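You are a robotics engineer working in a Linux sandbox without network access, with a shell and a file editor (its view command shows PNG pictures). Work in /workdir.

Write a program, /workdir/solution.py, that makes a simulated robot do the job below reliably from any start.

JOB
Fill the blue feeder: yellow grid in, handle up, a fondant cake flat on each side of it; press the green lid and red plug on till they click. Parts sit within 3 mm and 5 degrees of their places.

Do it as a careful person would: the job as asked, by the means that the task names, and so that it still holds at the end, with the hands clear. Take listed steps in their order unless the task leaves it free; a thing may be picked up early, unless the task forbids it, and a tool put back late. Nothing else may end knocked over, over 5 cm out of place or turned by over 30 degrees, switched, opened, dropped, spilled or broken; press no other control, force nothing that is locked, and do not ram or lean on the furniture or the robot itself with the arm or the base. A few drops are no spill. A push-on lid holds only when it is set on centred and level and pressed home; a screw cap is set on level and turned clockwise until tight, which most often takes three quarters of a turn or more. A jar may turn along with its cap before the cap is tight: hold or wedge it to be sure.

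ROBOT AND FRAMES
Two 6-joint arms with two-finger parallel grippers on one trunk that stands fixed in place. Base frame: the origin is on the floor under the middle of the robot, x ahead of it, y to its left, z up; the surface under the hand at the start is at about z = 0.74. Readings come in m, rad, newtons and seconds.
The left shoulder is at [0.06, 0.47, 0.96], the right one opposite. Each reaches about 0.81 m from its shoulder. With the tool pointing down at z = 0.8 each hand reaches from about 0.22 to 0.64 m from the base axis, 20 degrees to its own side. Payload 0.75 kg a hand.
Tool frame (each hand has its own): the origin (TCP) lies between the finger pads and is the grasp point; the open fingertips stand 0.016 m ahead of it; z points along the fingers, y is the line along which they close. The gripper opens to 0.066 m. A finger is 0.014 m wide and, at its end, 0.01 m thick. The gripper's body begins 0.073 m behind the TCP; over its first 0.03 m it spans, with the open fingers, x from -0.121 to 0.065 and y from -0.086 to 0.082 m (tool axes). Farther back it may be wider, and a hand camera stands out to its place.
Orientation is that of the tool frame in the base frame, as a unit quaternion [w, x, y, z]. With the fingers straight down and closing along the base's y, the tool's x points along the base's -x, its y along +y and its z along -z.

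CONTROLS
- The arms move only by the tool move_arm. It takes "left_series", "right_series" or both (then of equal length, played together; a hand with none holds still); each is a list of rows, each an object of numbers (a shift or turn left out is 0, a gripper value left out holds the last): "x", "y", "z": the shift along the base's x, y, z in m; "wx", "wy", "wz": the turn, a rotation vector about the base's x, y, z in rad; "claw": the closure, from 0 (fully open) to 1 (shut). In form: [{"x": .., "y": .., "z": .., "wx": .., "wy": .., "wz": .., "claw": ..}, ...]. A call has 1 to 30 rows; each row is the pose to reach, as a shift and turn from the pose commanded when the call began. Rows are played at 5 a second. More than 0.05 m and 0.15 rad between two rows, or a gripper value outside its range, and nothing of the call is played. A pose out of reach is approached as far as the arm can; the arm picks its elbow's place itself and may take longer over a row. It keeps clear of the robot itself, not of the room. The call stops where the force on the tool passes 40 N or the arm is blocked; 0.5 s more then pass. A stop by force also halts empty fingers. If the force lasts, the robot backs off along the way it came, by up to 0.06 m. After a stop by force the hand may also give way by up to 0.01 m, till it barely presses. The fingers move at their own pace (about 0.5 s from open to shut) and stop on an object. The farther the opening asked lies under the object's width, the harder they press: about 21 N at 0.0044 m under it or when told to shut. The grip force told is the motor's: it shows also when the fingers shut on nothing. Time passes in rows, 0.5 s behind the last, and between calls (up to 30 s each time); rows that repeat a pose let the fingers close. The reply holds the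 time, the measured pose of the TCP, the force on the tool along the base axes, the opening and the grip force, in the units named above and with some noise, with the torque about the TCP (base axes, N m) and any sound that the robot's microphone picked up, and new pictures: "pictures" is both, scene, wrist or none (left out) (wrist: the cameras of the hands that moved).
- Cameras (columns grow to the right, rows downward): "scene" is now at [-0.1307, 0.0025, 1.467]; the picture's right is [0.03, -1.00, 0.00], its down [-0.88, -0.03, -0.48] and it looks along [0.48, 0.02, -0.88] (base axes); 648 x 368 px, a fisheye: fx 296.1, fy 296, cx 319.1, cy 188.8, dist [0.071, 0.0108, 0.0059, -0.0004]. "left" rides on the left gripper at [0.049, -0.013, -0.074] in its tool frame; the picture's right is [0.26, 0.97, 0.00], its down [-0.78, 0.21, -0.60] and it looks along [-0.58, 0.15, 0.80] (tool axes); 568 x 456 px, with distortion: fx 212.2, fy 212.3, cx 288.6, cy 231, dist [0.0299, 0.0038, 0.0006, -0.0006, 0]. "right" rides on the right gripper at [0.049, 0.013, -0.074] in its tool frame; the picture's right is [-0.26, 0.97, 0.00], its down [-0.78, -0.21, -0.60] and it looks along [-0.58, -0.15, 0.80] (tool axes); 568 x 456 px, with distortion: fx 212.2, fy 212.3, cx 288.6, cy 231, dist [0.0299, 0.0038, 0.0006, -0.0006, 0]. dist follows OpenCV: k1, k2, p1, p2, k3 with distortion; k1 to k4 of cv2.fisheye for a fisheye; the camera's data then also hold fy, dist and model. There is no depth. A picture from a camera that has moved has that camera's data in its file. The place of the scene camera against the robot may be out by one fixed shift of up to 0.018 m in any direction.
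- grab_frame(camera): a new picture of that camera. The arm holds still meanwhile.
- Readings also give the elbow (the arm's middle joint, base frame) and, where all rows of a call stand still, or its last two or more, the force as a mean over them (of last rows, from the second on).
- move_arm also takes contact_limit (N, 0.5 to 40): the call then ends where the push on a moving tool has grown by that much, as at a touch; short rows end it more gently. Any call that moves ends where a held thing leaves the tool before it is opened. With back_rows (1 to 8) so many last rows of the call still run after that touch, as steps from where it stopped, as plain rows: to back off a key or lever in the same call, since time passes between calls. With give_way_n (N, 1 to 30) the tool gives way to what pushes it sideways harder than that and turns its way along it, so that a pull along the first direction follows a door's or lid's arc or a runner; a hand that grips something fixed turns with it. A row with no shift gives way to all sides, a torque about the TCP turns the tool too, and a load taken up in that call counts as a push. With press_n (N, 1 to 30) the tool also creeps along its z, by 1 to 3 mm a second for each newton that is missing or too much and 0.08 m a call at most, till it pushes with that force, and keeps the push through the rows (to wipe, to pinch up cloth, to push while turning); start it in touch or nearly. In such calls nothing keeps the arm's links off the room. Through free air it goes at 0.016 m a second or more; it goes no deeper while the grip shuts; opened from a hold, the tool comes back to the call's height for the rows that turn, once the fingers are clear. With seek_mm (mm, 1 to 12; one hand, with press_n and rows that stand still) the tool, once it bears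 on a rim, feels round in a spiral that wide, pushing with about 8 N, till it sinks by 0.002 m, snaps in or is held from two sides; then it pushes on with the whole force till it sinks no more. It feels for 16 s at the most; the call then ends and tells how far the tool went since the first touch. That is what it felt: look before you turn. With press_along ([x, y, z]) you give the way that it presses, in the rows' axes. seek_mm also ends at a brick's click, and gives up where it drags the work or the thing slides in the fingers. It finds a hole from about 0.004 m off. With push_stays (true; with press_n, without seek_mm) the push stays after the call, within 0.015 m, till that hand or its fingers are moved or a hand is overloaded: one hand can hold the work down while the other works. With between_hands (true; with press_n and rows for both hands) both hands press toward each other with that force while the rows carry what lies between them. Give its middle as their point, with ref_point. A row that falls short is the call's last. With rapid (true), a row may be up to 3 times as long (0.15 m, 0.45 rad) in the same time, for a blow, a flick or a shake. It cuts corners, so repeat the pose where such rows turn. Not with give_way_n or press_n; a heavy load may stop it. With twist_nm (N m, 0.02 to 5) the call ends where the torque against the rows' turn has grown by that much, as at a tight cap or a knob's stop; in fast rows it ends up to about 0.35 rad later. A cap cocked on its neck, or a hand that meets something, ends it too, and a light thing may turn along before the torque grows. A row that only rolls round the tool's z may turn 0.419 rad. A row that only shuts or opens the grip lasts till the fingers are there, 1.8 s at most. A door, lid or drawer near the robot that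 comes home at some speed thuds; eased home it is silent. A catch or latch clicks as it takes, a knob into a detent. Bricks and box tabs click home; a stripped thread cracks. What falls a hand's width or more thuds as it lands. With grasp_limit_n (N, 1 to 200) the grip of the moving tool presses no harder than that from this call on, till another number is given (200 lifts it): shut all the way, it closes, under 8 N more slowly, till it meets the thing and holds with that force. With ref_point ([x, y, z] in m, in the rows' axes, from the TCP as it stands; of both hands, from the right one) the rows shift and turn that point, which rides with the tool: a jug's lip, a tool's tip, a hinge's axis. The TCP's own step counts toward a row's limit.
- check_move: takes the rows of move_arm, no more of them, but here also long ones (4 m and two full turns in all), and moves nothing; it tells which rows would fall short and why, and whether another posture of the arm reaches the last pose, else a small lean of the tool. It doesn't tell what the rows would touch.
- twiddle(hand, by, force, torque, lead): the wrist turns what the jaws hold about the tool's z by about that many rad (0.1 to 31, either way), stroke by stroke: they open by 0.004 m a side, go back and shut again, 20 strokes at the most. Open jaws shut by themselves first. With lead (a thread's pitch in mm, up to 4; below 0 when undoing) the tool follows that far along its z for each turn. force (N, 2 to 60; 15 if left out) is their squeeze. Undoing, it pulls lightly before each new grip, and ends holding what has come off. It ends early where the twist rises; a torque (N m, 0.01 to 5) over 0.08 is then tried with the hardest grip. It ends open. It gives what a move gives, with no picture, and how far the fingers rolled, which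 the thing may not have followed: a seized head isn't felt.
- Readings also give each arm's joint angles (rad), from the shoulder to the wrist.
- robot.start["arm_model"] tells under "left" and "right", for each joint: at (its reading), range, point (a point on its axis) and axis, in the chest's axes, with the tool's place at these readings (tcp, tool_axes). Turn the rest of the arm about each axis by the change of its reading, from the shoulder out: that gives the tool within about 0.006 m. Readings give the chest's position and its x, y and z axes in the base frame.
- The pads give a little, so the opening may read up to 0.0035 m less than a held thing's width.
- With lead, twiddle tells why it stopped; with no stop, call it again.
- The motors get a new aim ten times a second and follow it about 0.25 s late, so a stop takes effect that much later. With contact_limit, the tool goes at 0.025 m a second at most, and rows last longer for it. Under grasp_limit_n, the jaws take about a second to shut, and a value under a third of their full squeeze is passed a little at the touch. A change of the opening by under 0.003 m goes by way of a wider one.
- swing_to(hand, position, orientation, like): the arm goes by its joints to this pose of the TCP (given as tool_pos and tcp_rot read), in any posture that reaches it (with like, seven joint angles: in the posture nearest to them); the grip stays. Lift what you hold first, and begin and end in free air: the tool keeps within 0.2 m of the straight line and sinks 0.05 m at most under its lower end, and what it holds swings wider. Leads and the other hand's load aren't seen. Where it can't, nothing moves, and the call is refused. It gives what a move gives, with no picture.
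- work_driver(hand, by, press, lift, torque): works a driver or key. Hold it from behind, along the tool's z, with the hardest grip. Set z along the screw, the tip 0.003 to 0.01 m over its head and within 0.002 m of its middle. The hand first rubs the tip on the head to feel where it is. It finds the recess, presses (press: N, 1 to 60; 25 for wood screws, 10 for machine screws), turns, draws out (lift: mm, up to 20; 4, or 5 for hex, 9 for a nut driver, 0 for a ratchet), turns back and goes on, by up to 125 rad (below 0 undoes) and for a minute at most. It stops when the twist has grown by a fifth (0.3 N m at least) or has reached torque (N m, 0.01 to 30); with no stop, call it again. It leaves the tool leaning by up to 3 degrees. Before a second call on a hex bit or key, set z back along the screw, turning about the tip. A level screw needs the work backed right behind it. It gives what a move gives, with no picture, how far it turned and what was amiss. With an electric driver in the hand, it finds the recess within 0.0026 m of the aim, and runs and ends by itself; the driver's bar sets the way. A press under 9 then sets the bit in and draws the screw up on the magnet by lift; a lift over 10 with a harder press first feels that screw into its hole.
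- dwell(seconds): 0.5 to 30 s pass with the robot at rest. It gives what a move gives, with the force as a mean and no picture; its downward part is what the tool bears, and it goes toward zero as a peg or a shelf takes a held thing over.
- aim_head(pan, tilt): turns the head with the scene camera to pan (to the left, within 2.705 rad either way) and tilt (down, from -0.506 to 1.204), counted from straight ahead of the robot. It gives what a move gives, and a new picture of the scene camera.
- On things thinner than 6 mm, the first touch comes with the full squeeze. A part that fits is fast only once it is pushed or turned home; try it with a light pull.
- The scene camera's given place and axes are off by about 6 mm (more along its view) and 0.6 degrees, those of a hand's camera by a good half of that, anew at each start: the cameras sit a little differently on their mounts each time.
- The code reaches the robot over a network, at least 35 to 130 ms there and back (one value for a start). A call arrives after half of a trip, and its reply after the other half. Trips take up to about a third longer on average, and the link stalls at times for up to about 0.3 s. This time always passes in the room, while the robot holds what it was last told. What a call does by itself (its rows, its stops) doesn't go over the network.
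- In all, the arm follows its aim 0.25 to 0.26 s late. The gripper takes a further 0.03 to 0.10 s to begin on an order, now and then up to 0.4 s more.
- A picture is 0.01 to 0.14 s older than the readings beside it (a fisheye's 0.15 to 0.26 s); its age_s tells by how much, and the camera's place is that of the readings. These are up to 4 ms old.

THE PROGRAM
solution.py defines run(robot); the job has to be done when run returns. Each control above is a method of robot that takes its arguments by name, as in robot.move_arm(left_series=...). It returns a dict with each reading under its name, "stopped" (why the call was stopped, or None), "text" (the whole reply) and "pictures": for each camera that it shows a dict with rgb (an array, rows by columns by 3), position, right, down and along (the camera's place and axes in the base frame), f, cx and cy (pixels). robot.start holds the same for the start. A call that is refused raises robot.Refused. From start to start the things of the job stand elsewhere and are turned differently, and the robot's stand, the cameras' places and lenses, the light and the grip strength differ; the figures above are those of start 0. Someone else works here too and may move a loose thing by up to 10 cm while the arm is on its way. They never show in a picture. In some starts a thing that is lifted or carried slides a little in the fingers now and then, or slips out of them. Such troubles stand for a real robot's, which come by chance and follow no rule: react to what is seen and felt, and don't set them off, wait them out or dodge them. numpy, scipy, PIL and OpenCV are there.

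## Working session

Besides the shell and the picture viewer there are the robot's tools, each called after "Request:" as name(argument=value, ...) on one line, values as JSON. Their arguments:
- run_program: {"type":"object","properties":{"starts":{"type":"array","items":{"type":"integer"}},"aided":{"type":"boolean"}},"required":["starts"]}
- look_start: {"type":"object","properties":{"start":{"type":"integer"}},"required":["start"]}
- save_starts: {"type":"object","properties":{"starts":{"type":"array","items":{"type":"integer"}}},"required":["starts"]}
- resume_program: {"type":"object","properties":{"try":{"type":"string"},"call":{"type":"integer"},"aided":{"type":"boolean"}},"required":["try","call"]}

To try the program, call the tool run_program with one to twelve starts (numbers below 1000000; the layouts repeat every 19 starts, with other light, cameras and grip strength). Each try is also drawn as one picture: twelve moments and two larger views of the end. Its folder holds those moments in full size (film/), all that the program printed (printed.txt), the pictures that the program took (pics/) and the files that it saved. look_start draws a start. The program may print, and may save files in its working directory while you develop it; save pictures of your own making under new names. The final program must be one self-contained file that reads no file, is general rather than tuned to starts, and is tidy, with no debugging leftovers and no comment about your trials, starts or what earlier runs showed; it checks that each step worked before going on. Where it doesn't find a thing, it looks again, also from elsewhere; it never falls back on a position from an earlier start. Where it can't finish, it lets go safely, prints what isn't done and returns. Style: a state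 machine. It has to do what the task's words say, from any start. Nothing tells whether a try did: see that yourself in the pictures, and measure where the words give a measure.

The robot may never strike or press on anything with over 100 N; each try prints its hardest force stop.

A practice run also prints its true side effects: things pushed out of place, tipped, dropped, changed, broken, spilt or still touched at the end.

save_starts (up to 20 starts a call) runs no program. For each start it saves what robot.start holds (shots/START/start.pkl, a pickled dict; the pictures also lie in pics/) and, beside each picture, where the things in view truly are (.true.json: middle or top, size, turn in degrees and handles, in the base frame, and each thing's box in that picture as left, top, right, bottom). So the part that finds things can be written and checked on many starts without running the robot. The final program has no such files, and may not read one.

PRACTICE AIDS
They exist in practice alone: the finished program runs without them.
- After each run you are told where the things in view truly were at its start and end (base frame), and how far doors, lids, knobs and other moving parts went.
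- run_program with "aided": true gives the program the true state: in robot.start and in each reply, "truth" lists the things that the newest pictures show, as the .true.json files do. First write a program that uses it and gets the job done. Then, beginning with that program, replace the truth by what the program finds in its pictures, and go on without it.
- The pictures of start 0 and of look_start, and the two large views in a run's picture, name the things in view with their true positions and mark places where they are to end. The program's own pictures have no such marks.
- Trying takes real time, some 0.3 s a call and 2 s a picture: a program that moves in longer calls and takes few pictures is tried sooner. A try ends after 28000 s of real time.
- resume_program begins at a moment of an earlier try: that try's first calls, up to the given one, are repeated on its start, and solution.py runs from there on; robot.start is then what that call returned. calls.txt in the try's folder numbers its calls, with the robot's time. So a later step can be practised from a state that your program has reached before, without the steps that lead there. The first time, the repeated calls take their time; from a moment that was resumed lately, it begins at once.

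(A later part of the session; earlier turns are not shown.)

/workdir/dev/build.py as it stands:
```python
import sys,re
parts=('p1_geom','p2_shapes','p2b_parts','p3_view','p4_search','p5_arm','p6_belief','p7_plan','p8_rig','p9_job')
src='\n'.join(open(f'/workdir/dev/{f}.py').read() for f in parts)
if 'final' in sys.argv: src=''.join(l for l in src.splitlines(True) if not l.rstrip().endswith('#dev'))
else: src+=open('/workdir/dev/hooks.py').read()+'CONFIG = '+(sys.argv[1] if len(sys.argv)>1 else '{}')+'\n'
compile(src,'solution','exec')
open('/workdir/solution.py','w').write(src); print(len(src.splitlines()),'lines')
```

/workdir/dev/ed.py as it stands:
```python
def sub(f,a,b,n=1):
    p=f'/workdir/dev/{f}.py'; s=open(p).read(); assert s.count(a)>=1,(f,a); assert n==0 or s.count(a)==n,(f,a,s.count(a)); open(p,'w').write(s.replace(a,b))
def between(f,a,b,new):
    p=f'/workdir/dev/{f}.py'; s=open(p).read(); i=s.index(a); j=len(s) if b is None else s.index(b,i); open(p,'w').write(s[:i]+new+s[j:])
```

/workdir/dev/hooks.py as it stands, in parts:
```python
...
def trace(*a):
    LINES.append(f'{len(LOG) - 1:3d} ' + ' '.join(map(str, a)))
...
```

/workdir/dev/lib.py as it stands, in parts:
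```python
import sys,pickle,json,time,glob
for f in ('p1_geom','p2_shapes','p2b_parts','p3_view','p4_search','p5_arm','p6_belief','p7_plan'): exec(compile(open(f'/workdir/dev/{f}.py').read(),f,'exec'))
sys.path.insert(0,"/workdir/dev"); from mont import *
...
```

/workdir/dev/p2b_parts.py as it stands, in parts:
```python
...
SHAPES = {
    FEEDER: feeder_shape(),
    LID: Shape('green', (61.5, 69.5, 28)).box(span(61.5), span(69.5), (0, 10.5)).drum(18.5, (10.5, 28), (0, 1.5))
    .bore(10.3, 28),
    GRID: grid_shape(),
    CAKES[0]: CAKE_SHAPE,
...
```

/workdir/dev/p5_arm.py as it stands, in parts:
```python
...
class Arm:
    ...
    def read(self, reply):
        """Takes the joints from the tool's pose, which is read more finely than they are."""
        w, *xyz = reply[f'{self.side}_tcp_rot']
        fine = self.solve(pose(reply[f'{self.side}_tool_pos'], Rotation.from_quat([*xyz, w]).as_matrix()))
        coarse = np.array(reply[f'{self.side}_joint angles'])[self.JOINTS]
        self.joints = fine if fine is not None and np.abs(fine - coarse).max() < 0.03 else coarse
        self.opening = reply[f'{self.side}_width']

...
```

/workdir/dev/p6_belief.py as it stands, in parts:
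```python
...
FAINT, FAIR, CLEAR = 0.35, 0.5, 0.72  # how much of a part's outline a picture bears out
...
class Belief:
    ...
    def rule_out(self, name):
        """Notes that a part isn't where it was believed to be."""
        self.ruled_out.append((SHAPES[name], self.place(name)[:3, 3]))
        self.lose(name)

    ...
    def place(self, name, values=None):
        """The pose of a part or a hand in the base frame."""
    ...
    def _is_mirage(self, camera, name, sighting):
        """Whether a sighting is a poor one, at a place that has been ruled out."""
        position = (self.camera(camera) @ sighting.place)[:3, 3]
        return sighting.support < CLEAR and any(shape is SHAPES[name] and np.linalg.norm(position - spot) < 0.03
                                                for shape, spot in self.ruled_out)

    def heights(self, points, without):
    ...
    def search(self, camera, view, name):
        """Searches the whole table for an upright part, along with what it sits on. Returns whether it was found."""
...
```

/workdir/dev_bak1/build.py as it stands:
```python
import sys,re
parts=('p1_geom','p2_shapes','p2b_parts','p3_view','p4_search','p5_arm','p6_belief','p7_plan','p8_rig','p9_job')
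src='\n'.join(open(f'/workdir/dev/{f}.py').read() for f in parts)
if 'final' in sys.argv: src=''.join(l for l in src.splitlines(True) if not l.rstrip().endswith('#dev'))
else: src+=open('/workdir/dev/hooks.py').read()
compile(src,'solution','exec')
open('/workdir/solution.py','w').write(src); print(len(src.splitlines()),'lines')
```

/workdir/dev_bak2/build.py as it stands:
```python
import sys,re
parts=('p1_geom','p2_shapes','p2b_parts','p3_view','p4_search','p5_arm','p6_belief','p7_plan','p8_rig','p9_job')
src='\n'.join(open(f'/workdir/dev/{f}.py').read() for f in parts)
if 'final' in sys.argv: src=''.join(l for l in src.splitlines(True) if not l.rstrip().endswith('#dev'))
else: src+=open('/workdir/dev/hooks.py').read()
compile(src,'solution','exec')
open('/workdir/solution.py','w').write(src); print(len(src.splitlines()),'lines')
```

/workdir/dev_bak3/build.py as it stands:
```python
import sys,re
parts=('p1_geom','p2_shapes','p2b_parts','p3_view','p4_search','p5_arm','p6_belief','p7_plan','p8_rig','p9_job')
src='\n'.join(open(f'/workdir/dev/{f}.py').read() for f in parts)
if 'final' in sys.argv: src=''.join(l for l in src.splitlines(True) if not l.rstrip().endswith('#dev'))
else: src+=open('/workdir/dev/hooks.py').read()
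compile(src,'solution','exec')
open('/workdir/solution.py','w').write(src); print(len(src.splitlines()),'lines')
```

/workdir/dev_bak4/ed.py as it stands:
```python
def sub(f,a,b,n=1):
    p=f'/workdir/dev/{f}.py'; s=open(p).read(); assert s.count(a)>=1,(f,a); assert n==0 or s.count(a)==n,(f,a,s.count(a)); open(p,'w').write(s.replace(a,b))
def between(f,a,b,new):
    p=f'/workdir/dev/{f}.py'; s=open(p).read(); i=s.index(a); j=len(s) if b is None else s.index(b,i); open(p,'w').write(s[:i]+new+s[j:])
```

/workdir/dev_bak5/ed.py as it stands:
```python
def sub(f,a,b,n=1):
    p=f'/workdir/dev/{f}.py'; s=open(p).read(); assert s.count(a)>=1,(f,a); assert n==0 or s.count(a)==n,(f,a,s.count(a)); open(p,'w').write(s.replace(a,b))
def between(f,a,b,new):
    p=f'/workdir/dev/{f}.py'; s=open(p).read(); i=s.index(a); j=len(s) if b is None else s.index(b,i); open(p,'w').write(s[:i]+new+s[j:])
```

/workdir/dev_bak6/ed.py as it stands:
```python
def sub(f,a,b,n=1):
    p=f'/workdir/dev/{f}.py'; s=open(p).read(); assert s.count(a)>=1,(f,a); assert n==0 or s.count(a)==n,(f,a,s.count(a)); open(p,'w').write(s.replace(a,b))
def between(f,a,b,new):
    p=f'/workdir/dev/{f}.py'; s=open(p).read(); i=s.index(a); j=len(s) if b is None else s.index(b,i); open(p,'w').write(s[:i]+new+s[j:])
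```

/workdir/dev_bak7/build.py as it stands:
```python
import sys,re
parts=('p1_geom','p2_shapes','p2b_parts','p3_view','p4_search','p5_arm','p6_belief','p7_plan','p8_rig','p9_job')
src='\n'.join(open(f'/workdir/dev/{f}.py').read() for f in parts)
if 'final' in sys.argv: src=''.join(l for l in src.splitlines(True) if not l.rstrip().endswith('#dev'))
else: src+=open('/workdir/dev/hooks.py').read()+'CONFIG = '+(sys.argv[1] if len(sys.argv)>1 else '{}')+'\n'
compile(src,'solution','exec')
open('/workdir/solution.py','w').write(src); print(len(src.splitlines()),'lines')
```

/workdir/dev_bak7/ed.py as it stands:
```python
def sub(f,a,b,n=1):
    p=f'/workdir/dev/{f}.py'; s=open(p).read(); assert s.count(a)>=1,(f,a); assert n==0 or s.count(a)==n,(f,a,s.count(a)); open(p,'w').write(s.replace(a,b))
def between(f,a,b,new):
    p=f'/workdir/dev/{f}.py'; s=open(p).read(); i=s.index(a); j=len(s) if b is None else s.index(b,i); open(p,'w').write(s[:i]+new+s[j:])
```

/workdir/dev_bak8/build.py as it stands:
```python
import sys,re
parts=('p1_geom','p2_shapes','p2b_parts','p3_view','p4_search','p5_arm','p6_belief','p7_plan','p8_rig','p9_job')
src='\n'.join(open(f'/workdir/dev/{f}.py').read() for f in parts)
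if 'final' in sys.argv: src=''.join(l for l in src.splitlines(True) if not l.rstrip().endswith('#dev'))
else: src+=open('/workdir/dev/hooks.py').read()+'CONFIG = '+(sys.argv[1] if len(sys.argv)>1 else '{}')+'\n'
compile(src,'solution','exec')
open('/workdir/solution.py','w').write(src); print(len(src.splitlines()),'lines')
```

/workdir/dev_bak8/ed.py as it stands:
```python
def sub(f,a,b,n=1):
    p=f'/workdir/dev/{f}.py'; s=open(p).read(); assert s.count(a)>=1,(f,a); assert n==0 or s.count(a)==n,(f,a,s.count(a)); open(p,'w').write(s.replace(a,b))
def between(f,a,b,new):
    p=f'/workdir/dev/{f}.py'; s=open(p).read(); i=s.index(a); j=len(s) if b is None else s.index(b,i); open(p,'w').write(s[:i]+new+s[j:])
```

Request:
run_program(starts=[350,206,208,209,210,211], aided=true)

```text
start 350: the program ran to its end; ended at 495 s after 252 calls; force stops 0; side effects: none; picture: runs/039_start350/film.png
truly, at the start (base frame, m): fondant feeder middle [0.515, 0.052, 0.767], turned -95.0 degrees; bee grid middle [0.49, 0.234, 0.762], turned -89.0 degrees; fondant cake middle [0.624, 0.274, 0.759], turned 81.0 degrees; fondant cake middle [0.536, 0.387, 0.759], turned -176.0 degrees; feeder lid middle [0.501, -0.106, 0.754], turned -88.0 degrees; vent plug middle [0.611, -0.113, 0.751], turned 104.0 degrees; kitchen scale tare button middle [0.414, -0.39, 0.759], slid to -0.0 (shut 0.0, open 0.002); kitchen scale middle [0.49, -0.335, 0.749], turned -90.0 degrees
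truly, at the end (base frame, m): fondant feeder middle [0.517, 0.055, 0.767], turned -95.0 degrees; feeder lid middle [0.517, 0.055, 0.8], turned -94.0 degrees; vent plug middle [0.517, 0.055, 0.817], turned 90.0 degrees; kitchen scale middle [0.49, -0.335, 0.749], turned -90.0 degrees; wire bow middle [0.698, 0.7, 0.75], turned -90.0 degrees
truly, parts that move: kitchen scale tare button slides from 0 (shut) to 2 (open) mm: -0 at the start, -0 to -0 on the way, -0 at the end; opened carton front flap turns from 0 (shut) to 150 (open) degrees: -0 at the start, -0 to -0 on the way, -0 at the end; opened carton left flap turns from 0 (shut) to 150 (open) degrees: -0 at the start, -0 to -0 on the way, -0 at the end
The feeder is filled and shut.
t 494.6  grid [0.7 0.7 1.0 -0.1 -0.5 0.1] TRUE 1.0 0.1 z767 yaw0 feeder [515, 53, 767];  second cake [0.4 0.5 -0.3 0.0 -0.2 -0.2] TRUE 0.3 -0.4 z766 yaw0 feeder [515, 53, 767];  first cake [-1.6 3.7 -0.0 -0.0 0.1 -0.1] TRUE -0.5 3.3 z766 yaw0 feeder [515, 53, 767];  first cake [1.3 1.3 -0.1 -0.0 0.1 -0.2] TRUE 1.7 0.5 z766 yaw0 feeder [515, 53, 767];  first cake [-0.5 0.0 -0.0 -0.1 0.0 0.7] TRUE -0.2 -0.6 z766 yaw1 feeder [515, 53, 767];  review [] [0.2 0.4 -0.5 -0.1 -0.1 -0.6] 0.47;  lid [0.5 0.5 1.1 -0.5 -0.1 0.5] TRUE 0.0 0.0 z800 yaw0 feeder [517, 54, 767];  plug [-0.2 0.1 -1.0 -0.1 0.3 0.0] TRUE 0.0 0.0 z817 yaw4 feeder [517, 55, 800]

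start 206: the program ran to its end; ended at 355 s after 186 calls; force stops 0; side effects: none; picture: runs/039_start206/film.png
truly, at the start (base frame, m): fondant feeder middle [0.471, 0.065, 0.767], turned -72.0 degrees; bee grid middle [0.416, 0.218, 0.762], turned -90.0 degrees; fondant cake middle [0.412, 0.389, 0.759], turned -153.0 degrees; fondant cake middle [0.531, 0.343, 0.759], turned -105.0 degrees; feeder lid middle [0.459, -0.095, 0.754], turned -86.0 degrees; vent plug middle [0.485, -0.204, 0.751], turned -117.0 degrees; kitchen scale middle [0.44, -0.335, 0.749], turned -90.0 degrees; marker pen middle [0.63, 0.13, 0.749], turned -82.0 degrees; kitchen scale tare button middle [0.364, -0.39, 0.759], slid to -0.0 (shut 0.0, open 0.002); silicone spatula middle [0.66, 0.36, 0.746], turned -86.0 degrees; top wax paper sheet middle [0.714, -0.193, 0.741]; middle wax paper sheet middle [0.713, -0.195, 0.741]; bottom wax paper sheet middle [0.712, -0.197, 0.74]
truly, at the end (base frame, m): fondant feeder middle [0.471, 0.066, 0.767], turned -72.0 degrees; feeder lid middle [0.471, 0.066, 0.8], turned -73.0 degrees; vent plug middle [0.459, -0.142, 0.751], turned -116.0 degrees; kitchen scale middle [0.44, -0.335, 0.749], turned -90.0 degrees; marker pen middle [0.63, 0.13, 0.749], turned -82.0 degrees; bottom wax paper sheet middle [0.712, -0.197, 0.74]; middle wax paper sheet middle [0.713, -0.195, 0.741]; top wax paper sheet middle [0.714, -0.193, 0.741]; silicone spatula middle [0.66, 0.36, 0.746], turned -86.0 degrees; yellow-ended wooden block middle [0.819, -0.322, 0.797], turned -135.0 degrees; plain wooden block middle [0.822, -0.337, 0.759], turned -137.0 degrees; opened carton front flap middle [0.888, 0.117, 0.985], turned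 to -0.0 degrees (shut 0.0, open 150.0); opened carton left flap middle [0.918, 0.181, 0.989], turned to -0.0 degrees (shut 0.0, open 150.0)
truly, parts that move: kitchen scale tare button slides from 0 (shut) to 2 (open) mm: -0 at the start, -0 to -0 on the way, -0 at the end; opened carton front flap turns from 0 (shut) to 150 (open) degrees: -0 at the start, -0 to -0 on the way, -0 at the end; opened carton left flap turns from 0 (shut) to 150 (open) degrees: -0 at the start, -0 to -0 on the way, -0 at the end
carry: the grid hasn't come above its place
reach: the plug isn't where it was
   rig={k: getattr(job.rig, k) for k in ('whites', 'calibrated', 'stirred', 'clicks')},
        ^^^^^^^^^^^^^^^^^^^^^^^^^^^^^^^^^^^^^^^^^^^^^^^^^^^^^^^^^^^^^^^^^^^^^^^^^^^^^^^^^^^^
        belief={k: v for k, v in vars(job.belief).items() if k not in ('arms', 'last')},
        ^^^^^^^^^^^^^^^^^^^^^^^^^^^^^^^^^^^^^^^^^^^^^^^^^^^^^^^^^^^^^^^^^^^^^^^^^^^^^^^^
        arms={s: (a.play, a.ways) for s, a in job.rig.arms.items()}))
        ^^^^^^^^^^^^^^^^^^^^^^^^^^^^^^^^^^^^^^^^^^^^^^^^^^^^^^^^^^^^^
_pickle.PicklingError: Can't pickle <class '<run_path>.Shape'>: import of module '<run_path>' failed

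t 354.9  grid [0.9 1.2 0.7 -0.1 0.5 -0.1] TRUE 1.3 0.6 z767 yaw0 feeder [471, 66, 767];  first cake [-3.3 0.2 -0.1 -0.1 -0.0 -1.9] TRUE -3.9 0.2 z766 yaw-2 feeder [471, 66, 767];  first cake [-0.1 -0.3 -0.2 -0.1 -0.0 -1.0] TRUE -1.0 -0.8 z766 yaw-1 feeder [471, 66, 767];  second cake [-1.2 0.1 0.0 0.0 0.1 0.1] TRUE -0.5 -0.8 z766 yaw0 feeder [471, 66, 767];  review [] [-0.8 0.2 -0.3 -0.1 0.0 -1.3] 0.7;  lid [0.0 -0.0 0.0 0.1 0.2 -0.3] TRUE 0.0 0.0 z800 yaw-1 feeder [471, 66, 767]

start 208: the program ran to its end; ended at 478 s after 275 calls; force stops 0; side effects: none; picture: runs/039_start208/film.png
truly, at the start (base frame, m): fondant feeder middle [0.527, 0.041, 0.767], turned -91.0 degrees; bee grid middle [0.537, 0.226, 0.762], turned 178.0 degrees; fondant cake middle [0.406, 0.268, 0.759], turned -109.0 degrees; fondant cake middle [0.549, 0.363, 0.759], turned 85.0 degrees; feeder lid middle [0.482, -0.099, 0.754], turned -92.0 degrees; vent plug middle [0.473, -0.208, 0.751], turned 14.0 degrees; marker pen middle [0.68, 0.13, 0.749], turned -82.0 degrees; silicone spatula middle [0.71, 0.36, 0.746], turned -86.0 degrees
truly, at the end (base frame, m): fondant feeder middle [0.527, 0.038, 0.767], turned -90.0 degrees; feeder lid middle [0.527, 0.038, 0.8], turned -90.0 degrees; vent plug middle [0.527, 0.038, 0.817], turned 144.0 degrees; kitchen scale middle [0.49, -0.335, 0.749], turned -90.0 degrees; wire bow middle [0.698, 0.7, 0.75], turned -90.0 degrees
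truly, parts that move: kitchen scale tare button slides from 0 (shut) to 2 (open) mm: -0 at the start, -0 to -0 on the way, -0 at the end; opened carton front flap turns from 0 (shut) to 150 (open) degrees: -0 at the start, -0 to -0 on the way, -0 at the end; opened carton left flap turns from 0 (shut) to 150 (open) degrees: -0 at the start, -0 to -0 on the way, -0 at the end
The feeder is filled and shut.
t 478.0  grid [-0.1 -0.2 0.7 -0.1 -0.4 0.1] TRUE 0.0 -1.0 z767 yaw0 feeder [527, 39, 767];  first cake [-0.5 -0.8 -0.2 0.1 0.0 0.3] TRUE -0.0 -1.5 z766 yaw0 feeder [527, 39, 767];  second cake [2.1 0.6 -0.2 -0.0 -0.0 -0.2] TRUE 1.0 0.5 z766 yaw-1 feeder [527, 39, 767];  second cake [1.9 1.1 -0.2 -0.0 0.0 -0.3] TRUE 1.0 0.5 z766 yaw-1 feeder [527, 39, 767];  second cake [2.0 1.0 -0.2 -0.0 0.0 -0.3] TRUE 1.0 0.5 z766 yaw-1 feeder [527, 39, 767];  second cake [0.9 -0.1 -0.0 -0.0 -0.1 0.3] TRUE 0.0 -0.5 z766 yaw0 feeder [527, 39, 767];  review [] [-0.5 -1.0 -0.5 -0.0 -0.1 0.3] 1.02;  lid [0.1 -0.0 -0.1 -0.2 -0.5 0.3] TRUE 0.0 0.0 z800 yaw0 feeder [527, 39, 767];  plug [0.1 -0.1 -0.7 -0.0 -0.2 -0.0] TRUE 0.0 0.0 z817 yaw54 feeder [527, 38, 800]

start 209: the program ran to its end; ended at 467 s after 235 calls; force stops 0; side effects: none; picture: runs/039_start209/film.png
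truly, at the start (base frame, m): fondant feeder middle [0.339, 0.064, 0.767], turned -94.0 degrees; bee grid middle [0.319, 0.212, 0.762], turned -97.0 degrees; fondant cake middle [0.406, 0.47, 0.759], turned 162.0 degrees; fondant cake middle [0.329, 0.319, 0.759], turned 171.0 degrees; feeder lid middle [0.335, -0.087, 0.754], turned -100.0 degrees; vent plug middle [0.354, -0.201, 0.751], turned 70.0 degrees; marker pen middle [0.53, 0.13, 0.749], turned -82.0 degrees; silicone spatula middle [0.56, 0.36, 0.746], turned -86.0 degrees; top wax paper sheet middle [0.614, -0.193, 0.741]; middle wax paper sheet middle [0.613, -0.195, 0.741]; bottom wax paper sheet middle [0.612, -0.197, 0.74]; kitchen scale middle [0.34, -0.335, 0.749], turned -90.0 degrees; wire bow middle [0.548, 0.7, 0.75], turned -90.0 degrees; opened carton front flap middle [0.788, 0.117, 0.985], turned to -0.0 degrees (shut 0.0, open 150.0)
truly, at the end (base frame, m): fondant feeder middle [0.339, 0.064, 0.767], turned -94.0 degrees; feeder lid middle [0.339, 0.064, 0.8], turned -94.0 degrees; vent plug middle [0.339, 0.064, 0.817], turned -123.0 degrees; kitchen scale tare button middle [0.264, -0.39, 0.759], slid to -0.0 (shut 0.0, open 0.002); wire bow middle [0.548, 0.7, 0.75], turned -90.0 degrees; kitchen scale middle [0.34, -0.335, 0.749], turned -90.0 degrees; silicone spatula middle [0.56, 0.36, 0.746], turned -86.0 degrees
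truly, parts that move: opened carton front flap turns from 0 (shut) to 150 (open) degrees: -0 at the start, -0 to -0 on the way, -0 at the end; kitchen scale tare button slides from 0 (shut) to 2 (open) mm: -0 at the start, -0 to -0 on the way, -0 at the end; opened carton left flap turns from 0 (shut) to 150 (open) degrees: -0 at the start, -0 to -0 on the way, -0 at the end
The feeder is filled and shut.
t 466.8  grid [0.6 0.5 0.6 0.0 0.1 -0.1] TRUE 0.9 1.1 z767 yaw0 feeder [340, 66, 767];  first cake [1.9 0.4 -0.3 0.0 -0.3 -1.1] TRUE 2.2 0.6 z766 yaw-1 feeder [340, 66, 767];  first cake [0.8 0.6 -0.1 0.0 0.0 -1.3] TRUE 0.1 1.4 z766 yaw-1 feeder [340, 66, 767];  second cake [0.2 -0.9 -0.1 0.0 0.0 0.4] TRUE 0.8 -0.4 z766 yaw0 feeder [340, 66, 767];  review [] [-0.3 0.6 -0.3 0.1 0.0 -1.3] 0.76;  lid [-0.1 0.3 0.1 -0.0 -0.1 0.2] TRUE 0.0 0.0 z800 yaw0 feeder [339, 64, 767];  plug [-0.1 -0.4 -1.0 0.1 -0.1 0.0] TRUE 0.0 0.0 z817 yaw-29 feeder [339, 64, 800]

start 210: the program ran to its end; ended at 430 s after 217 calls; force stops 0; side effects: none; picture: runs/039_start210/film.png
truly, at the start (base frame, m): fondant feeder middle [0.481, 0.055, 0.767], turned -95.0 degrees; bee grid middle [0.448, 0.248, 0.762], turned -108.0 degrees; fondant cake middle [0.39, 0.396, 0.759], turned -61.0 degrees; fondant cake middle [0.543, 0.419, 0.759], turned 89.0 degrees; feeder lid middle [0.476, -0.091, 0.754], turned -88.0 degrees; vent plug middle [0.394, -0.201, 0.751], turned -49.0 degrees; silicone spatula middle [0.66, 0.36, 0.746], turned -86.0 degrees; kitchen scale middle [0.44, -0.335, 0.749], turned -90.0 degrees; kitchen scale tare button middle [0.364, -0.39, 0.759], slid to -0.0 (shut 0.0, open 0.002); marker pen middle [0.63, 0.13, 0.749], turned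 -82.0 degrees
truly, at the end (base frame, m): fondant feeder middle [0.478, 0.056, 0.767], turned -95.0 degrees; feeder lid middle [0.478, 0.056, 0.8], turned -95.0 degrees; vent plug middle [0.478, 0.056, 0.817], turned 177.0 degrees; kitchen scale tare button middle [0.364, -0.39, 0.759], slid to -0.0 (shut 0.0, open 0.002); kitchen scale middle [0.44, -0.335, 0.749], turned -90.0 degrees; wire bow middle [0.648, 0.7, 0.75], turned -90.0 degrees
truly, parts that move: kitchen scale tare button slides from 0 (shut) to 2 (open) mm: -0 at the start, -0 to -0 on the way, -0 at the end; opened carton front flap turns from 0 (shut) to 150 (open) degrees: -0 at the start, -0 to -0 on the way, -0 at the end; opened carton left flap turns from 0 (shut) to 150 (open) degrees: -0 at the start, -0 to -0 on the way, -0 at the end
The feeder is filled and shut.
t 429.8  grid [-0.4 -0.6 0.8 -0.0 0.0 0.1] TRUE -1.0 -0.1 z767 yaw0 feeder [478, 56, 767];  first cake [-0.6 0.1 -0.2 0.0 0.1 -0.4] TRUE -0.8 0.6 z766 yaw0 feeder [478, 56, 767];  second cake [-0.5 0.0 -0.1 0.0 0.0 0.1] TRUE -0.3 0.4 z766 yaw0 feeder [478, 56, 767];  review [] [-0.9 0.0 -0.4 0.1 0.0 -0.2] 0.58;  lid [0.1 0.2 0.6 -0.3 -0.2 0.0] TRUE 0.0 0.0 z800 yaw0 feeder [479, 57, 767];  plug [-0.1 0.2 -1.1 -0.3 0.0 0.0] TRUE 0.0 0.0 z817 yaw-88 feeder [478, 56, 800]

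start 211: the program ran to its end; ended at 483 s after 304 calls; force stops 0; side effects: none; picture: runs/039_start211/film.png
truly, at the start (base frame, m): fondant feeder middle [0.5, -0.001, 0.767], turned -91.0 degrees; bee grid middle [0.572, 0.157, 0.762], turned -96.0 degrees; fondant cake middle [0.409, 0.276, 0.759], turned -93.0 degrees; fondant cake middle [0.62, 0.396, 0.759], turned -77.0 degrees; feeder lid middle [0.485, -0.141, 0.754], turned -91.0 degrees; vent plug middle [0.613, -0.123, 0.751], turned 53.0 degrees; kitchen scale middle [0.49, -0.385, 0.749], turned -90.0 degrees; kitchen scale tare button middle [0.414, -0.44, 0.759], slid to -0.0 (shut 0.0, open 0.002)
truly, at the end (base frame, m): fondant feeder middle [0.498, -0.002, 0.767], turned -91.0 degrees; feeder lid middle [0.498, -0.002, 0.8], turned -90.0 degrees; vent plug middle [0.498, -0.002, 0.817], turned 64.0 degrees; kitchen scale tare button middle [0.414, -0.44, 0.759], slid to -0.0 (shut 0.0, open 0.002); kitchen scale middle [0.49, -0.385, 0.749], turned -90.0 degrees; wire bow middle [0.698, 0.65, 0.75], turned -90.0 degrees
truly, parts that move: kitchen scale tare button slides from 0 (shut) to 2 (open) mm: -0 at the start, -0 to -0 on the way, -0 at the end; opened carton front flap turns from 0 (shut) to 150 (open) degrees: -0 at the start, -0 to -0 on the way, -0 at the end; opened carton left flap turns from 0 (shut) to 150 (open) degrees: -0 at the start, -0 to -0 on the way, -0 at the end
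The feeder is filled and shut.
t 483.4  grid [-0.5 -1.1 0.3 0.1 -0.3 -0.1] TRUE 0.0 -1.0 z767 yaw0 feeder [498, -1, 767];  first cake [-5.2 2.0 -0.1 0.0 -0.0 -0.0] TRUE -4.6 2.4 z766 yaw0 feeder [498, -2, 767];  first cake [1.0 1.3 -0.2 0.0 0.0 -0.1] TRUE 0.4 1.5 z766 yaw-0 feeder [498, -1, 767];  first cake [-0.1 0.8 -0.2 0.0 0.1 0.3] TRUE 0.4 0.5 z766 yaw-0 feeder [498, -2, 767];  second cake [1.1 -0.7 -0.2 -0.0 -0.0 -0.2] TRUE 0.6 -0.5 z766 yaw0 feeder [498, -2, 767];  second cake [0.9 -0.7 -0.2 0.0 -0.1 0.0] TRUE 0.6 -0.5 z766 yaw0 feeder [498, -2, 767];  review [] [0.1 0.5 -0.4 -0.1 -0.0 0.3] 0.48;  lid [0.2 0.1 0.5 -0.4 -0.2 0.5] TRUE 0.0 0.0 z800 yaw1 feeder [499, -1, 767];  plug [0.1 -0.3 -1.0 0.3 -0.2 0.0] TRUE 0.0 0.0 z817 yaw-25 feeder [498, -2, 800]
```

```bash
cd /workdir; cat /tmp/t26.out | grep -v -i -E "warning|ret =|l,u,r,d"
```

```text
11 [('cake', 'MISS', 0.0, None)] [True, True] [1.06 1.   0.93]
318 [('cake', 'MISS', 0.03, None), ('first cake', 'FALSE', [0.54, 0.42], np.float64(0.8))] [True, True] [1.09 1.   0.92]
325 [('second cake', 'FALSE', [0.63, 0.44], np.float64(0.64))] [True, True] [1.11 1.   0.91]
350 [('cake', 'MISS', 0.0, None)] [True, False] [1.1  1.   0.92]
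feeder ok 99 miss 0 support pct [0.88 0.89 0.92 0.93]
grid ok 99 miss 0 support pct [0.83 0.86 0.91 0.92]
lid ok 99 miss 0 support pct [0.77 0.91 0.93 0.95]
plug ok 94 miss 5 support pct [0.85 0.86 0.89 0.92]
cake ok 191 miss 7 support pct [0.56 0.64 0.72 0.8 ]
```

```bash
cd /workdir; cat > /tmp/e5.py <<'EOF'
exec(open('/workdir/dev/ed.py').read())
sub('p6_belief',"self.ruled_out.append((SHAPES[name], self.place(name)[:3, 3]))","self.ruled_out.append((SHAPES[name].colour, self.place(name)[:3, 3]))")
sub('p6_belief','''        return sighting.support < CLEAR and any(shape is SHAPES[name] and np.linalg.norm(position - spot) < 0.03
                                                for shape, spot in self.ruled_out)
''','''        spots = [spot for colour, spot in self.ruled_out if colour == SHAPES[name].colour]
        return sighting.support < CLEAR and any(np.linalg.norm(position - spot) < 0.03 for spot in spots)
''')
EOF
python3 /tmp/e5.py; sed -n 14,45p runs/039_start206/trace.txt | cut -c1-220; echo; grep -n -A42 "FINAL offset second" runs/039_start208/trace.txt | sed -n 1,48p | cut -c1-200
```

```text
 12    see l:grid 0.98/362/2
 19    steer 1.5/29 0.0/24 0.5/21 0.5/17 0.7/12 1.2/7 0.7/5 0.6/1 [0.6 -0.7 1.0 -1.1 0.3 -0.3]
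 20    see l:grid 0.95/334/1
 20    grip error [0.4 -0.4 0.9 -1.2 0.5 -0.3]
 20 == grasp grid
 21    width 0.0028
 23    see l:grid 0.97/279/0
 23    in hand [-0.6 -0.3 0.5 0.3 -1.2 -0.1]
 23 == carry grid
 26    see r:feed 0.90/413/6  s:feed 0.88/246/2  l:feed -
 28    see l:grid 0.98/272/0  r:grid 0.83/151/45  r:feed 0.91/271/9  s:grid 0.82/88/1  s:feed 0.85/104/1  l:feed 0.90/103/4
 28    offset [-17.5 -21.0 70.9 0.6 1.0 7.1] in hand [-0.6 -0.3 0.6 0.4 -0.9 -0.1] TRUE -17.2 -20.7 z837 yaw7 feeder [471, 65, 767]
 28 TROUBLE the grid hasn't come above its place
 28 == recover grid
 30    see l:grid 0.96/261/0
 30 == carry grid
 32    see r:feed 0.87/375/2  s:feed 0.79/114/0  l:feed 0.79/52/1
 34    see l:grid 0.97/276/0  r:grid 0.91/181/2  r:feed 0.87/307/2  s:grid 0.84/143/2  s:feed 0.80/106/0  l:feed -
 34    offset [-1.5 -0.5 78.0 -0.4 -1.1 0.3] in hand [-0.6 -0.2 0.6 0.4 -0.9 -0.1] TRUE -2.2 -0.3 z844 yaw0 feeder [471, 65, 767]
 34 == align grid
 40    steer 2.1/21 1.6/18 0.8/14 1.3/10 0.6/6 0.7/2 0.6/-1 [0.3 0.3 -0.5 -1.2 -0.1 0.1]
 41    see l:grid 0.98/277/1  r:grid 0.88/180/0  r:feed 0.91/268/3  s:grid 0.79/134/2  s:feed 0.84/71/0  l:feed 0.86/31/0
 41    offset [-0.1 0.3 56.1 -0.3 -1.3 0.1] in hand [-0.6 -0.2 0.6 0.3 -0.9 -0.1] TRUE -1.0 0.3 z822 yaw0 feeder [471, 65, 767]
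 41 == lower grid
 47    steer 0.6/16 1.4/10 3.1/5 1.1/6 2.9/4 1.8/4 0.7/1 [-0.5 0.1 1.3 -1.4 0.0 -0.1]
 48    see l:grid 0.94/247/0  r:grid 0.88/89/1  r:feed 0.89/259/2  s:grid 0.85/72/0  s:feed 0.88/105/3  l:feed 0.94/131/1
 48    offset [-0.9 -0.6 40.9 -0.5 -1.0 0.0] in hand [-0.6 -0.2 0.5 0.3 -1.3 -0.1] TRUE -1.3 -0.6 z807 yaw0 feeder [471, 65, 767]
 50    see l:grid 0.93/220/0  r:grid 0.78/50/0  r:feed 0.91/255/5  s:grid 0.55/16/-1  s:feed 0.87/142/1  l:feed 0.85/113/1
 50    offset [1.1 1.1 0.9 0.0 -0.0 -0.1] in hand [-0.6 -0.2 0.5 0.1 -1.3 -0.1] TRUE 0.6 1.9 z767 yaw0 feeder [470, 66, 767]
 50 == release grid
 52 == check grid
 53    see r:feed 0.89/293/2  r:grid 0.89/75/2  s:feed 0.90/157/2  s:grid 0.83/69/2  l:feed 0.95/206/3  l:grid 0.93/356/2

103:144 FINAL offset second cake [2.1 0.6 -0.2 -0.0 -0.0 -0.2] TRUE 1.0 0.5 z766 yaw-1 feeder [527, 39, 767]
104-144 == mend second cake
105-147    see r:feed 0.89/223/1  s:feed 0.82/170/1  l:feed 0.78/155/0
106-154    steer 1.5/21 1.4/16 0.8/15 0.1/10 0.8/7 0.4/4 1.2/-1 1.0/-2 [1.4 -0.2 -1.6 -0.4 -2.1 -0.2]
107-155    press 6 [5.3, -1.3, 6.1] [0.5555, 0.0428, 0.7992]
108-163    steer 3.6/-10 3.3/-10 2.4/-10 1.9/-10 2.8/-10 1.3/-10 1.1/-10 1.1/-10 0.8/-10 [0.2 -0.3 -10.3 -0.9 -0.4 -0.3]
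109-165 == check second cake
110-166    see r:feed 0.92/238/1  r:seco 0.85/64/1  s:feed 0.83/180/2  s:seco 0.80/54/0  l:feed 0.79/124/2  l:seco 0.93/69/5
111:166 FINAL offset second cake [1.9 1.1 -0.2 -0.0 0.0 -0.3] TRUE 1.0 0.5 z766 yaw-1 feeder [527, 39, 767]
112-166 == mend second cake
113-168    see r:feed 0.93/233/0  s:feed 0.83/172/1  l:feed 0.73/143/1
114-174    steer 2.6/4 0.7/5 0.7/5 0.6/4 0.3/-2 [-0.4 0.2 -2.3 -0.5 -0.3 0.0]
115-175    press 6 [7.7, -2.9, 9.0] [0.5551, 0.0416, 0.7987]
116-181    steer 3.9/-10 3.6/-10 3.3/-10 3.3/-10 2.4/-10 2.9/-10 0.7/-10 [-0.4 0.1 -10.3 -0.8 -0.4 -0.0]
117-183 == check second cake
118-184    see r:feed 0.93/246/0  r:seco 0.85/69/1  s:feed 0.85/198/1  s:seco 0.82/55/0  l:feed 0.75/112/1  l:seco 0.92/63/6
119:184 FINAL offset second cake [2.0 1.0 -0.2 -0.0 0.0 -0.3] TRUE 1.0 0.5 z766 yaw-1 feeder [527, 39, 767]
120-184 == mend second cake
121-186    see r:feed 0.90/230/0  s:feed 0.84/173/1  l:feed 0.73/140/1
122-191    steer 1.1/9 2.0/1 0.7/2 0.5/0 [-0.8 -0.2 0.3 0.1 -0.8 -0.3]
123-192    press 6 [6.5, -2.2, 9.7] [0.5537, 0.042, 0.7986]
124-195    steer 3.9/-10 3.6/-10 3.0/-10 0.9/-10 [-0.4 0.3 -9.9 -0.8 -0.3 0.2]
125-197 == check second cake
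126-198    see r:feed 0.91/237/0  r:seco 0.87/73/0  s:feed 0.81/184/1  s:seco 0.82/58/0  l:feed 0.82/130/3  l:seco 0.92/72/4
127:198 FINAL offset second cake [0.9 -0.1 -0.0 -0.0 -0.1 0.3] TRUE 0.0 -0.5 z766 yaw0 feeder [527, 39, 767]
128-198 == review second cake
129-199    see r:firs 0.54/47/1  s:firs 0.79/53/1  l:firs 0.84/58/6
130-199 FINAL offset review [] [-0.5 -1.0 -0.5 -0.0 -0.1 0.3] 1.02
131-199 == choose second cake
132-199 plan lid right 13.2 tilt 40 skew 0 seating 0
133-199 == approach lid
134-202    see r:lid 0.78/169/2
135-202 == reach lid
136-204    see r:lid 0.79/191/3
137-210    steer 1.1/26 0.7/22 0.6/19 0.5/13 0.5/10 0.3/6 0.6/1 [-0.9 -0.1 0.8 0.2 0.5 -0.0]
138-211    see r:lid 0.87/172/0
139-211    grip error [0.5 0.2 1.0 0.3 -0.0 0.2]
140-211 == grasp lid
141-212    width 0.037
142-214    see r:lid 0.72/158/0
143-214    in hand [0.4 0.1 0.5 0.3 -0.2 0.1]
144-214 == carry lid
145-217    see l:feed 0.83/238/2  s:feed 0.84/207/1  r:feed 0.94/90/1
146-219    see r:lid 0.73/155/0  l:lid 0.81/207/3  l:feed 0.91/141/2  s:lid 0.95/138/1  s:feed 0.90/125/0  r:feed 0.78/38/5
147-219    offset [2.5 -2.9 30.2 -0.4 0.5 0.4] in hand [0.4 0.1 0.5 0.3 -0.1 0.0] TRUE 3.0 -4.0 z830 yaw0 feeder [527, 39, 767]
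148-219 == align lid
149-224    steer 2.3/5 1.9/1 1.0/4 2.0/3 0.9/1 [0.6 -0.1 1.3 0.8 0.3 -0.3]
150-225    see r:lid 0.78/164/0  l:lid 0.86/233/0  l:feed 0.83/99/13  s:lid 0.87/134/1  s:feed 0.94/134/0  r:feed 0.86/30/0
```

```bash
cd /workdir; cat > dev/t28.py <<'EOF'
import glob,re,numpy as np
np.set_printoptions(precision=1,suppress=True,linewidth=200)
rows=[]
for f in sorted(glob.glob('runs/0[2-9]*/trace.txt')):
    if f<'runs/026': continue
    last=None; mend=False
    for l in open(f):
        if '== mend' in l: mend=True
        m=re.search(r'FINAL offset (\w+ cake) \[(.*?)\]',l)
        if m:
            o=np.array(m[2].split(),float)[[0,1,5]]
            if mend and last and last[0]==m[1]: rows.append((f[5:18],last[1],o))
            last=(m[1],o); mend=False
for r in rows: print(*r, (r[2]-r[1]))
A=np.array([r[1] for r in rows]); B=np.array([r[2] for r in rows])
for k in range(3):
    for lo,hi in ((0,1),(1,2),(2,3),(3,9)):
        m=(abs(A[:,k])>=lo)&(abs(A[:,k])<hi)
        if m.any(): print(k,lo,hi,m.sum(),'left mean %.2f sd %.2f'%((B[m,k]*np.sign(A[m,k])).mean(),(B[m,k]*np.sign(A[m,k])).std()))
EOF
python3 dev/t28.py
```

```text
027_start77/t [ 3.4 -0.2 -0.3] [ 0.3  1.4 -0.2] [-3.1  1.6  0.1]
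027_start77/t [-0.8 -1.5  0.1] [ 0.2  1.5 -0.1] [ 1.   3.  -0.2]
027_start79/t [3.4 0.1 3.4] [-0.3  0.2  2.7] [-3.7  0.1 -0.7]
027_start79/t [ 0.1  1.9 -0.6] [-0.4 -0.9 -1. ] [-0.5 -2.8 -0.4]
027_start80/t [ 1.   2.  -0.2] [-0.1  0.5 -0.5] [-1.1 -1.5 -0.3]
028_start79/t [0.8 3.  0.5] [0.5 0.4 0.3] [-0.3 -2.6 -0.2]
028_start79/t [ 1.8 -0.2  0.1] [ 0.3 -0.1 -0.2] [-1.5  0.1 -0.3]
028_start80/t [1.1 2.2 0.4] [0.  0.5 0.7] [-1.1 -1.7  0.3]
028_start82/t [1.7 0.2 0.5] [1.  1.1 0.1] [-0.7  0.9 -0.4]
028_start83/t [-1.  -2.5 -1.9] [-1.  -0.4 -1.3] [0.  2.1 0.6]
029_start86/t [ 1.2  4.8 -0.1] [-1.1  5.4 -0.1] [-2.3  0.6  0. ]
029_start86/t [-1.1  5.4 -0.1] [-0.4  0.   0.2] [ 0.7 -5.4  0.3]
029_start86/t [ 1.  -1.4  0.4] [-0.4  0.2  0. ] [-1.4  1.6 -0.4]
030_start86/t [ 0.5 -2.8  0.5] [-0.1 -0.3  0.2] [-0.6  2.5 -0.3]
030_start88/t [ 2.4  1.  -0.2] [ 0.1  0.2 -0.7] [-2.3 -0.8 -0.5]
032_start90/t [-1.5  2.2 -0.3] [ 0.5 -0.7 -0.3] [ 2.  -2.9  0. ]
033_start200/ [ 0.6 -2.  -0.6] [-0.2  1.  -0.8] [-0.8  3.  -0.2]
033_start201/ [ 3.8 -0.5 -0.8] [-0.4  0.3 -1.1] [-4.2  0.8 -0.3]
033_start202/ [-0.  -7.6  1.4] [-0.  -0.4  0.3] [ 0.   7.2 -1.1]
033_start202/ [1.3 1.1 0.1] [-1.3 -0.2  0. ] [-2.6 -1.3 -0.1]
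033_start205/ [ 3.5 -0.7  0.4] [ 3.4 -1.5  0. ] [-0.1 -0.8 -0.4]
033_start205/ [ 3.4 -1.5  0. ] [ 1.6  0.4 -0.4] [-1.8  1.9 -0.4]
034_start206/ [ 1.6  2.3 -1.3] [-1.1 -0.1 -0.9] [-2.7 -2.4  0.4]
034_start206/ [0.4 3.5 1.1] [-0.1  0.4  0.6] [-0.5 -3.1 -0.5]
034_start207/ [0.1 3.6 1.8] [1.6 1.2 1.3] [ 1.5 -2.4 -0.5]
034_start207/ [1.6 1.2 1.3] [0.1 0.1 0.5] [-1.5 -1.1 -0.8]
039_start206/ [-3.3  0.2 -1.9] [-0.1 -0.3 -1. ] [ 3.2 -0.5  0.9]
039_start208/ [ 2.1  0.6 -0.2] [ 1.9  1.1 -0.3] [-0.2  0.5 -0.1]
039_start208/ [ 1.9  1.1 -0.3] [ 2.   1.  -0.3] [ 0.1 -0.1  0. ]
039_start208/ [ 2.   1.  -0.3] [ 0.9 -0.1  0.3] [-1.1 -1.1  0.6]
039_start209/ [ 1.9  0.4 -1.1] [ 0.8  0.6 -1.3] [-1.1  0.2 -0.2]
039_start211/ [-5.2  2.  -0. ] [ 1.   1.3 -0.1] [ 6.2 -0.7 -0.1]
039_start211/ [ 1.   1.3 -0.1] [-0.1  0.8  0.3] [-1.1 -0.5  0.4]
039_start211/ [ 1.1 -0.7 -0.2] [ 0.9 -0.7  0. ] [-0.2  0.   0.2]
039_start350/ [-1.6  3.7 -0.1] [ 1.3  1.3 -0.2] [ 2.9 -2.4 -0.1]
039_start350/ [ 1.3  1.3 -0.2] [-0.5  0.   0.7] [-1.8 -1.3  0.9]
0 0 1 8 left mean 0.14 sd 0.60
0 1 2 18 left mean 0.01 sd 0.89
0 2 3 3 left mean 0.97 sd 0.74
0 3 9 7 left mean 0.53 sd 1.39
1 0 1 10 left mean 0.33 sd 0.81
1 1 2 11 left mean -0.11 sd 0.67
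1 2 3 8 left mean 0.15 sd 0.69
1 3 9 7 left mean 1.30 sd 1.73
2 0 1 27 left mean 0.19 sd 0.40
2 1 2 8 left mean 0.90 sd 0.37
2 3 9 1 left mean 2.70 sd 0.00
```

```bash
cd /workdir; python3 dev/build.py; rm -f runs/029*/log.pkl runs/031*/log.pkl
```

```text
2180 lines
```

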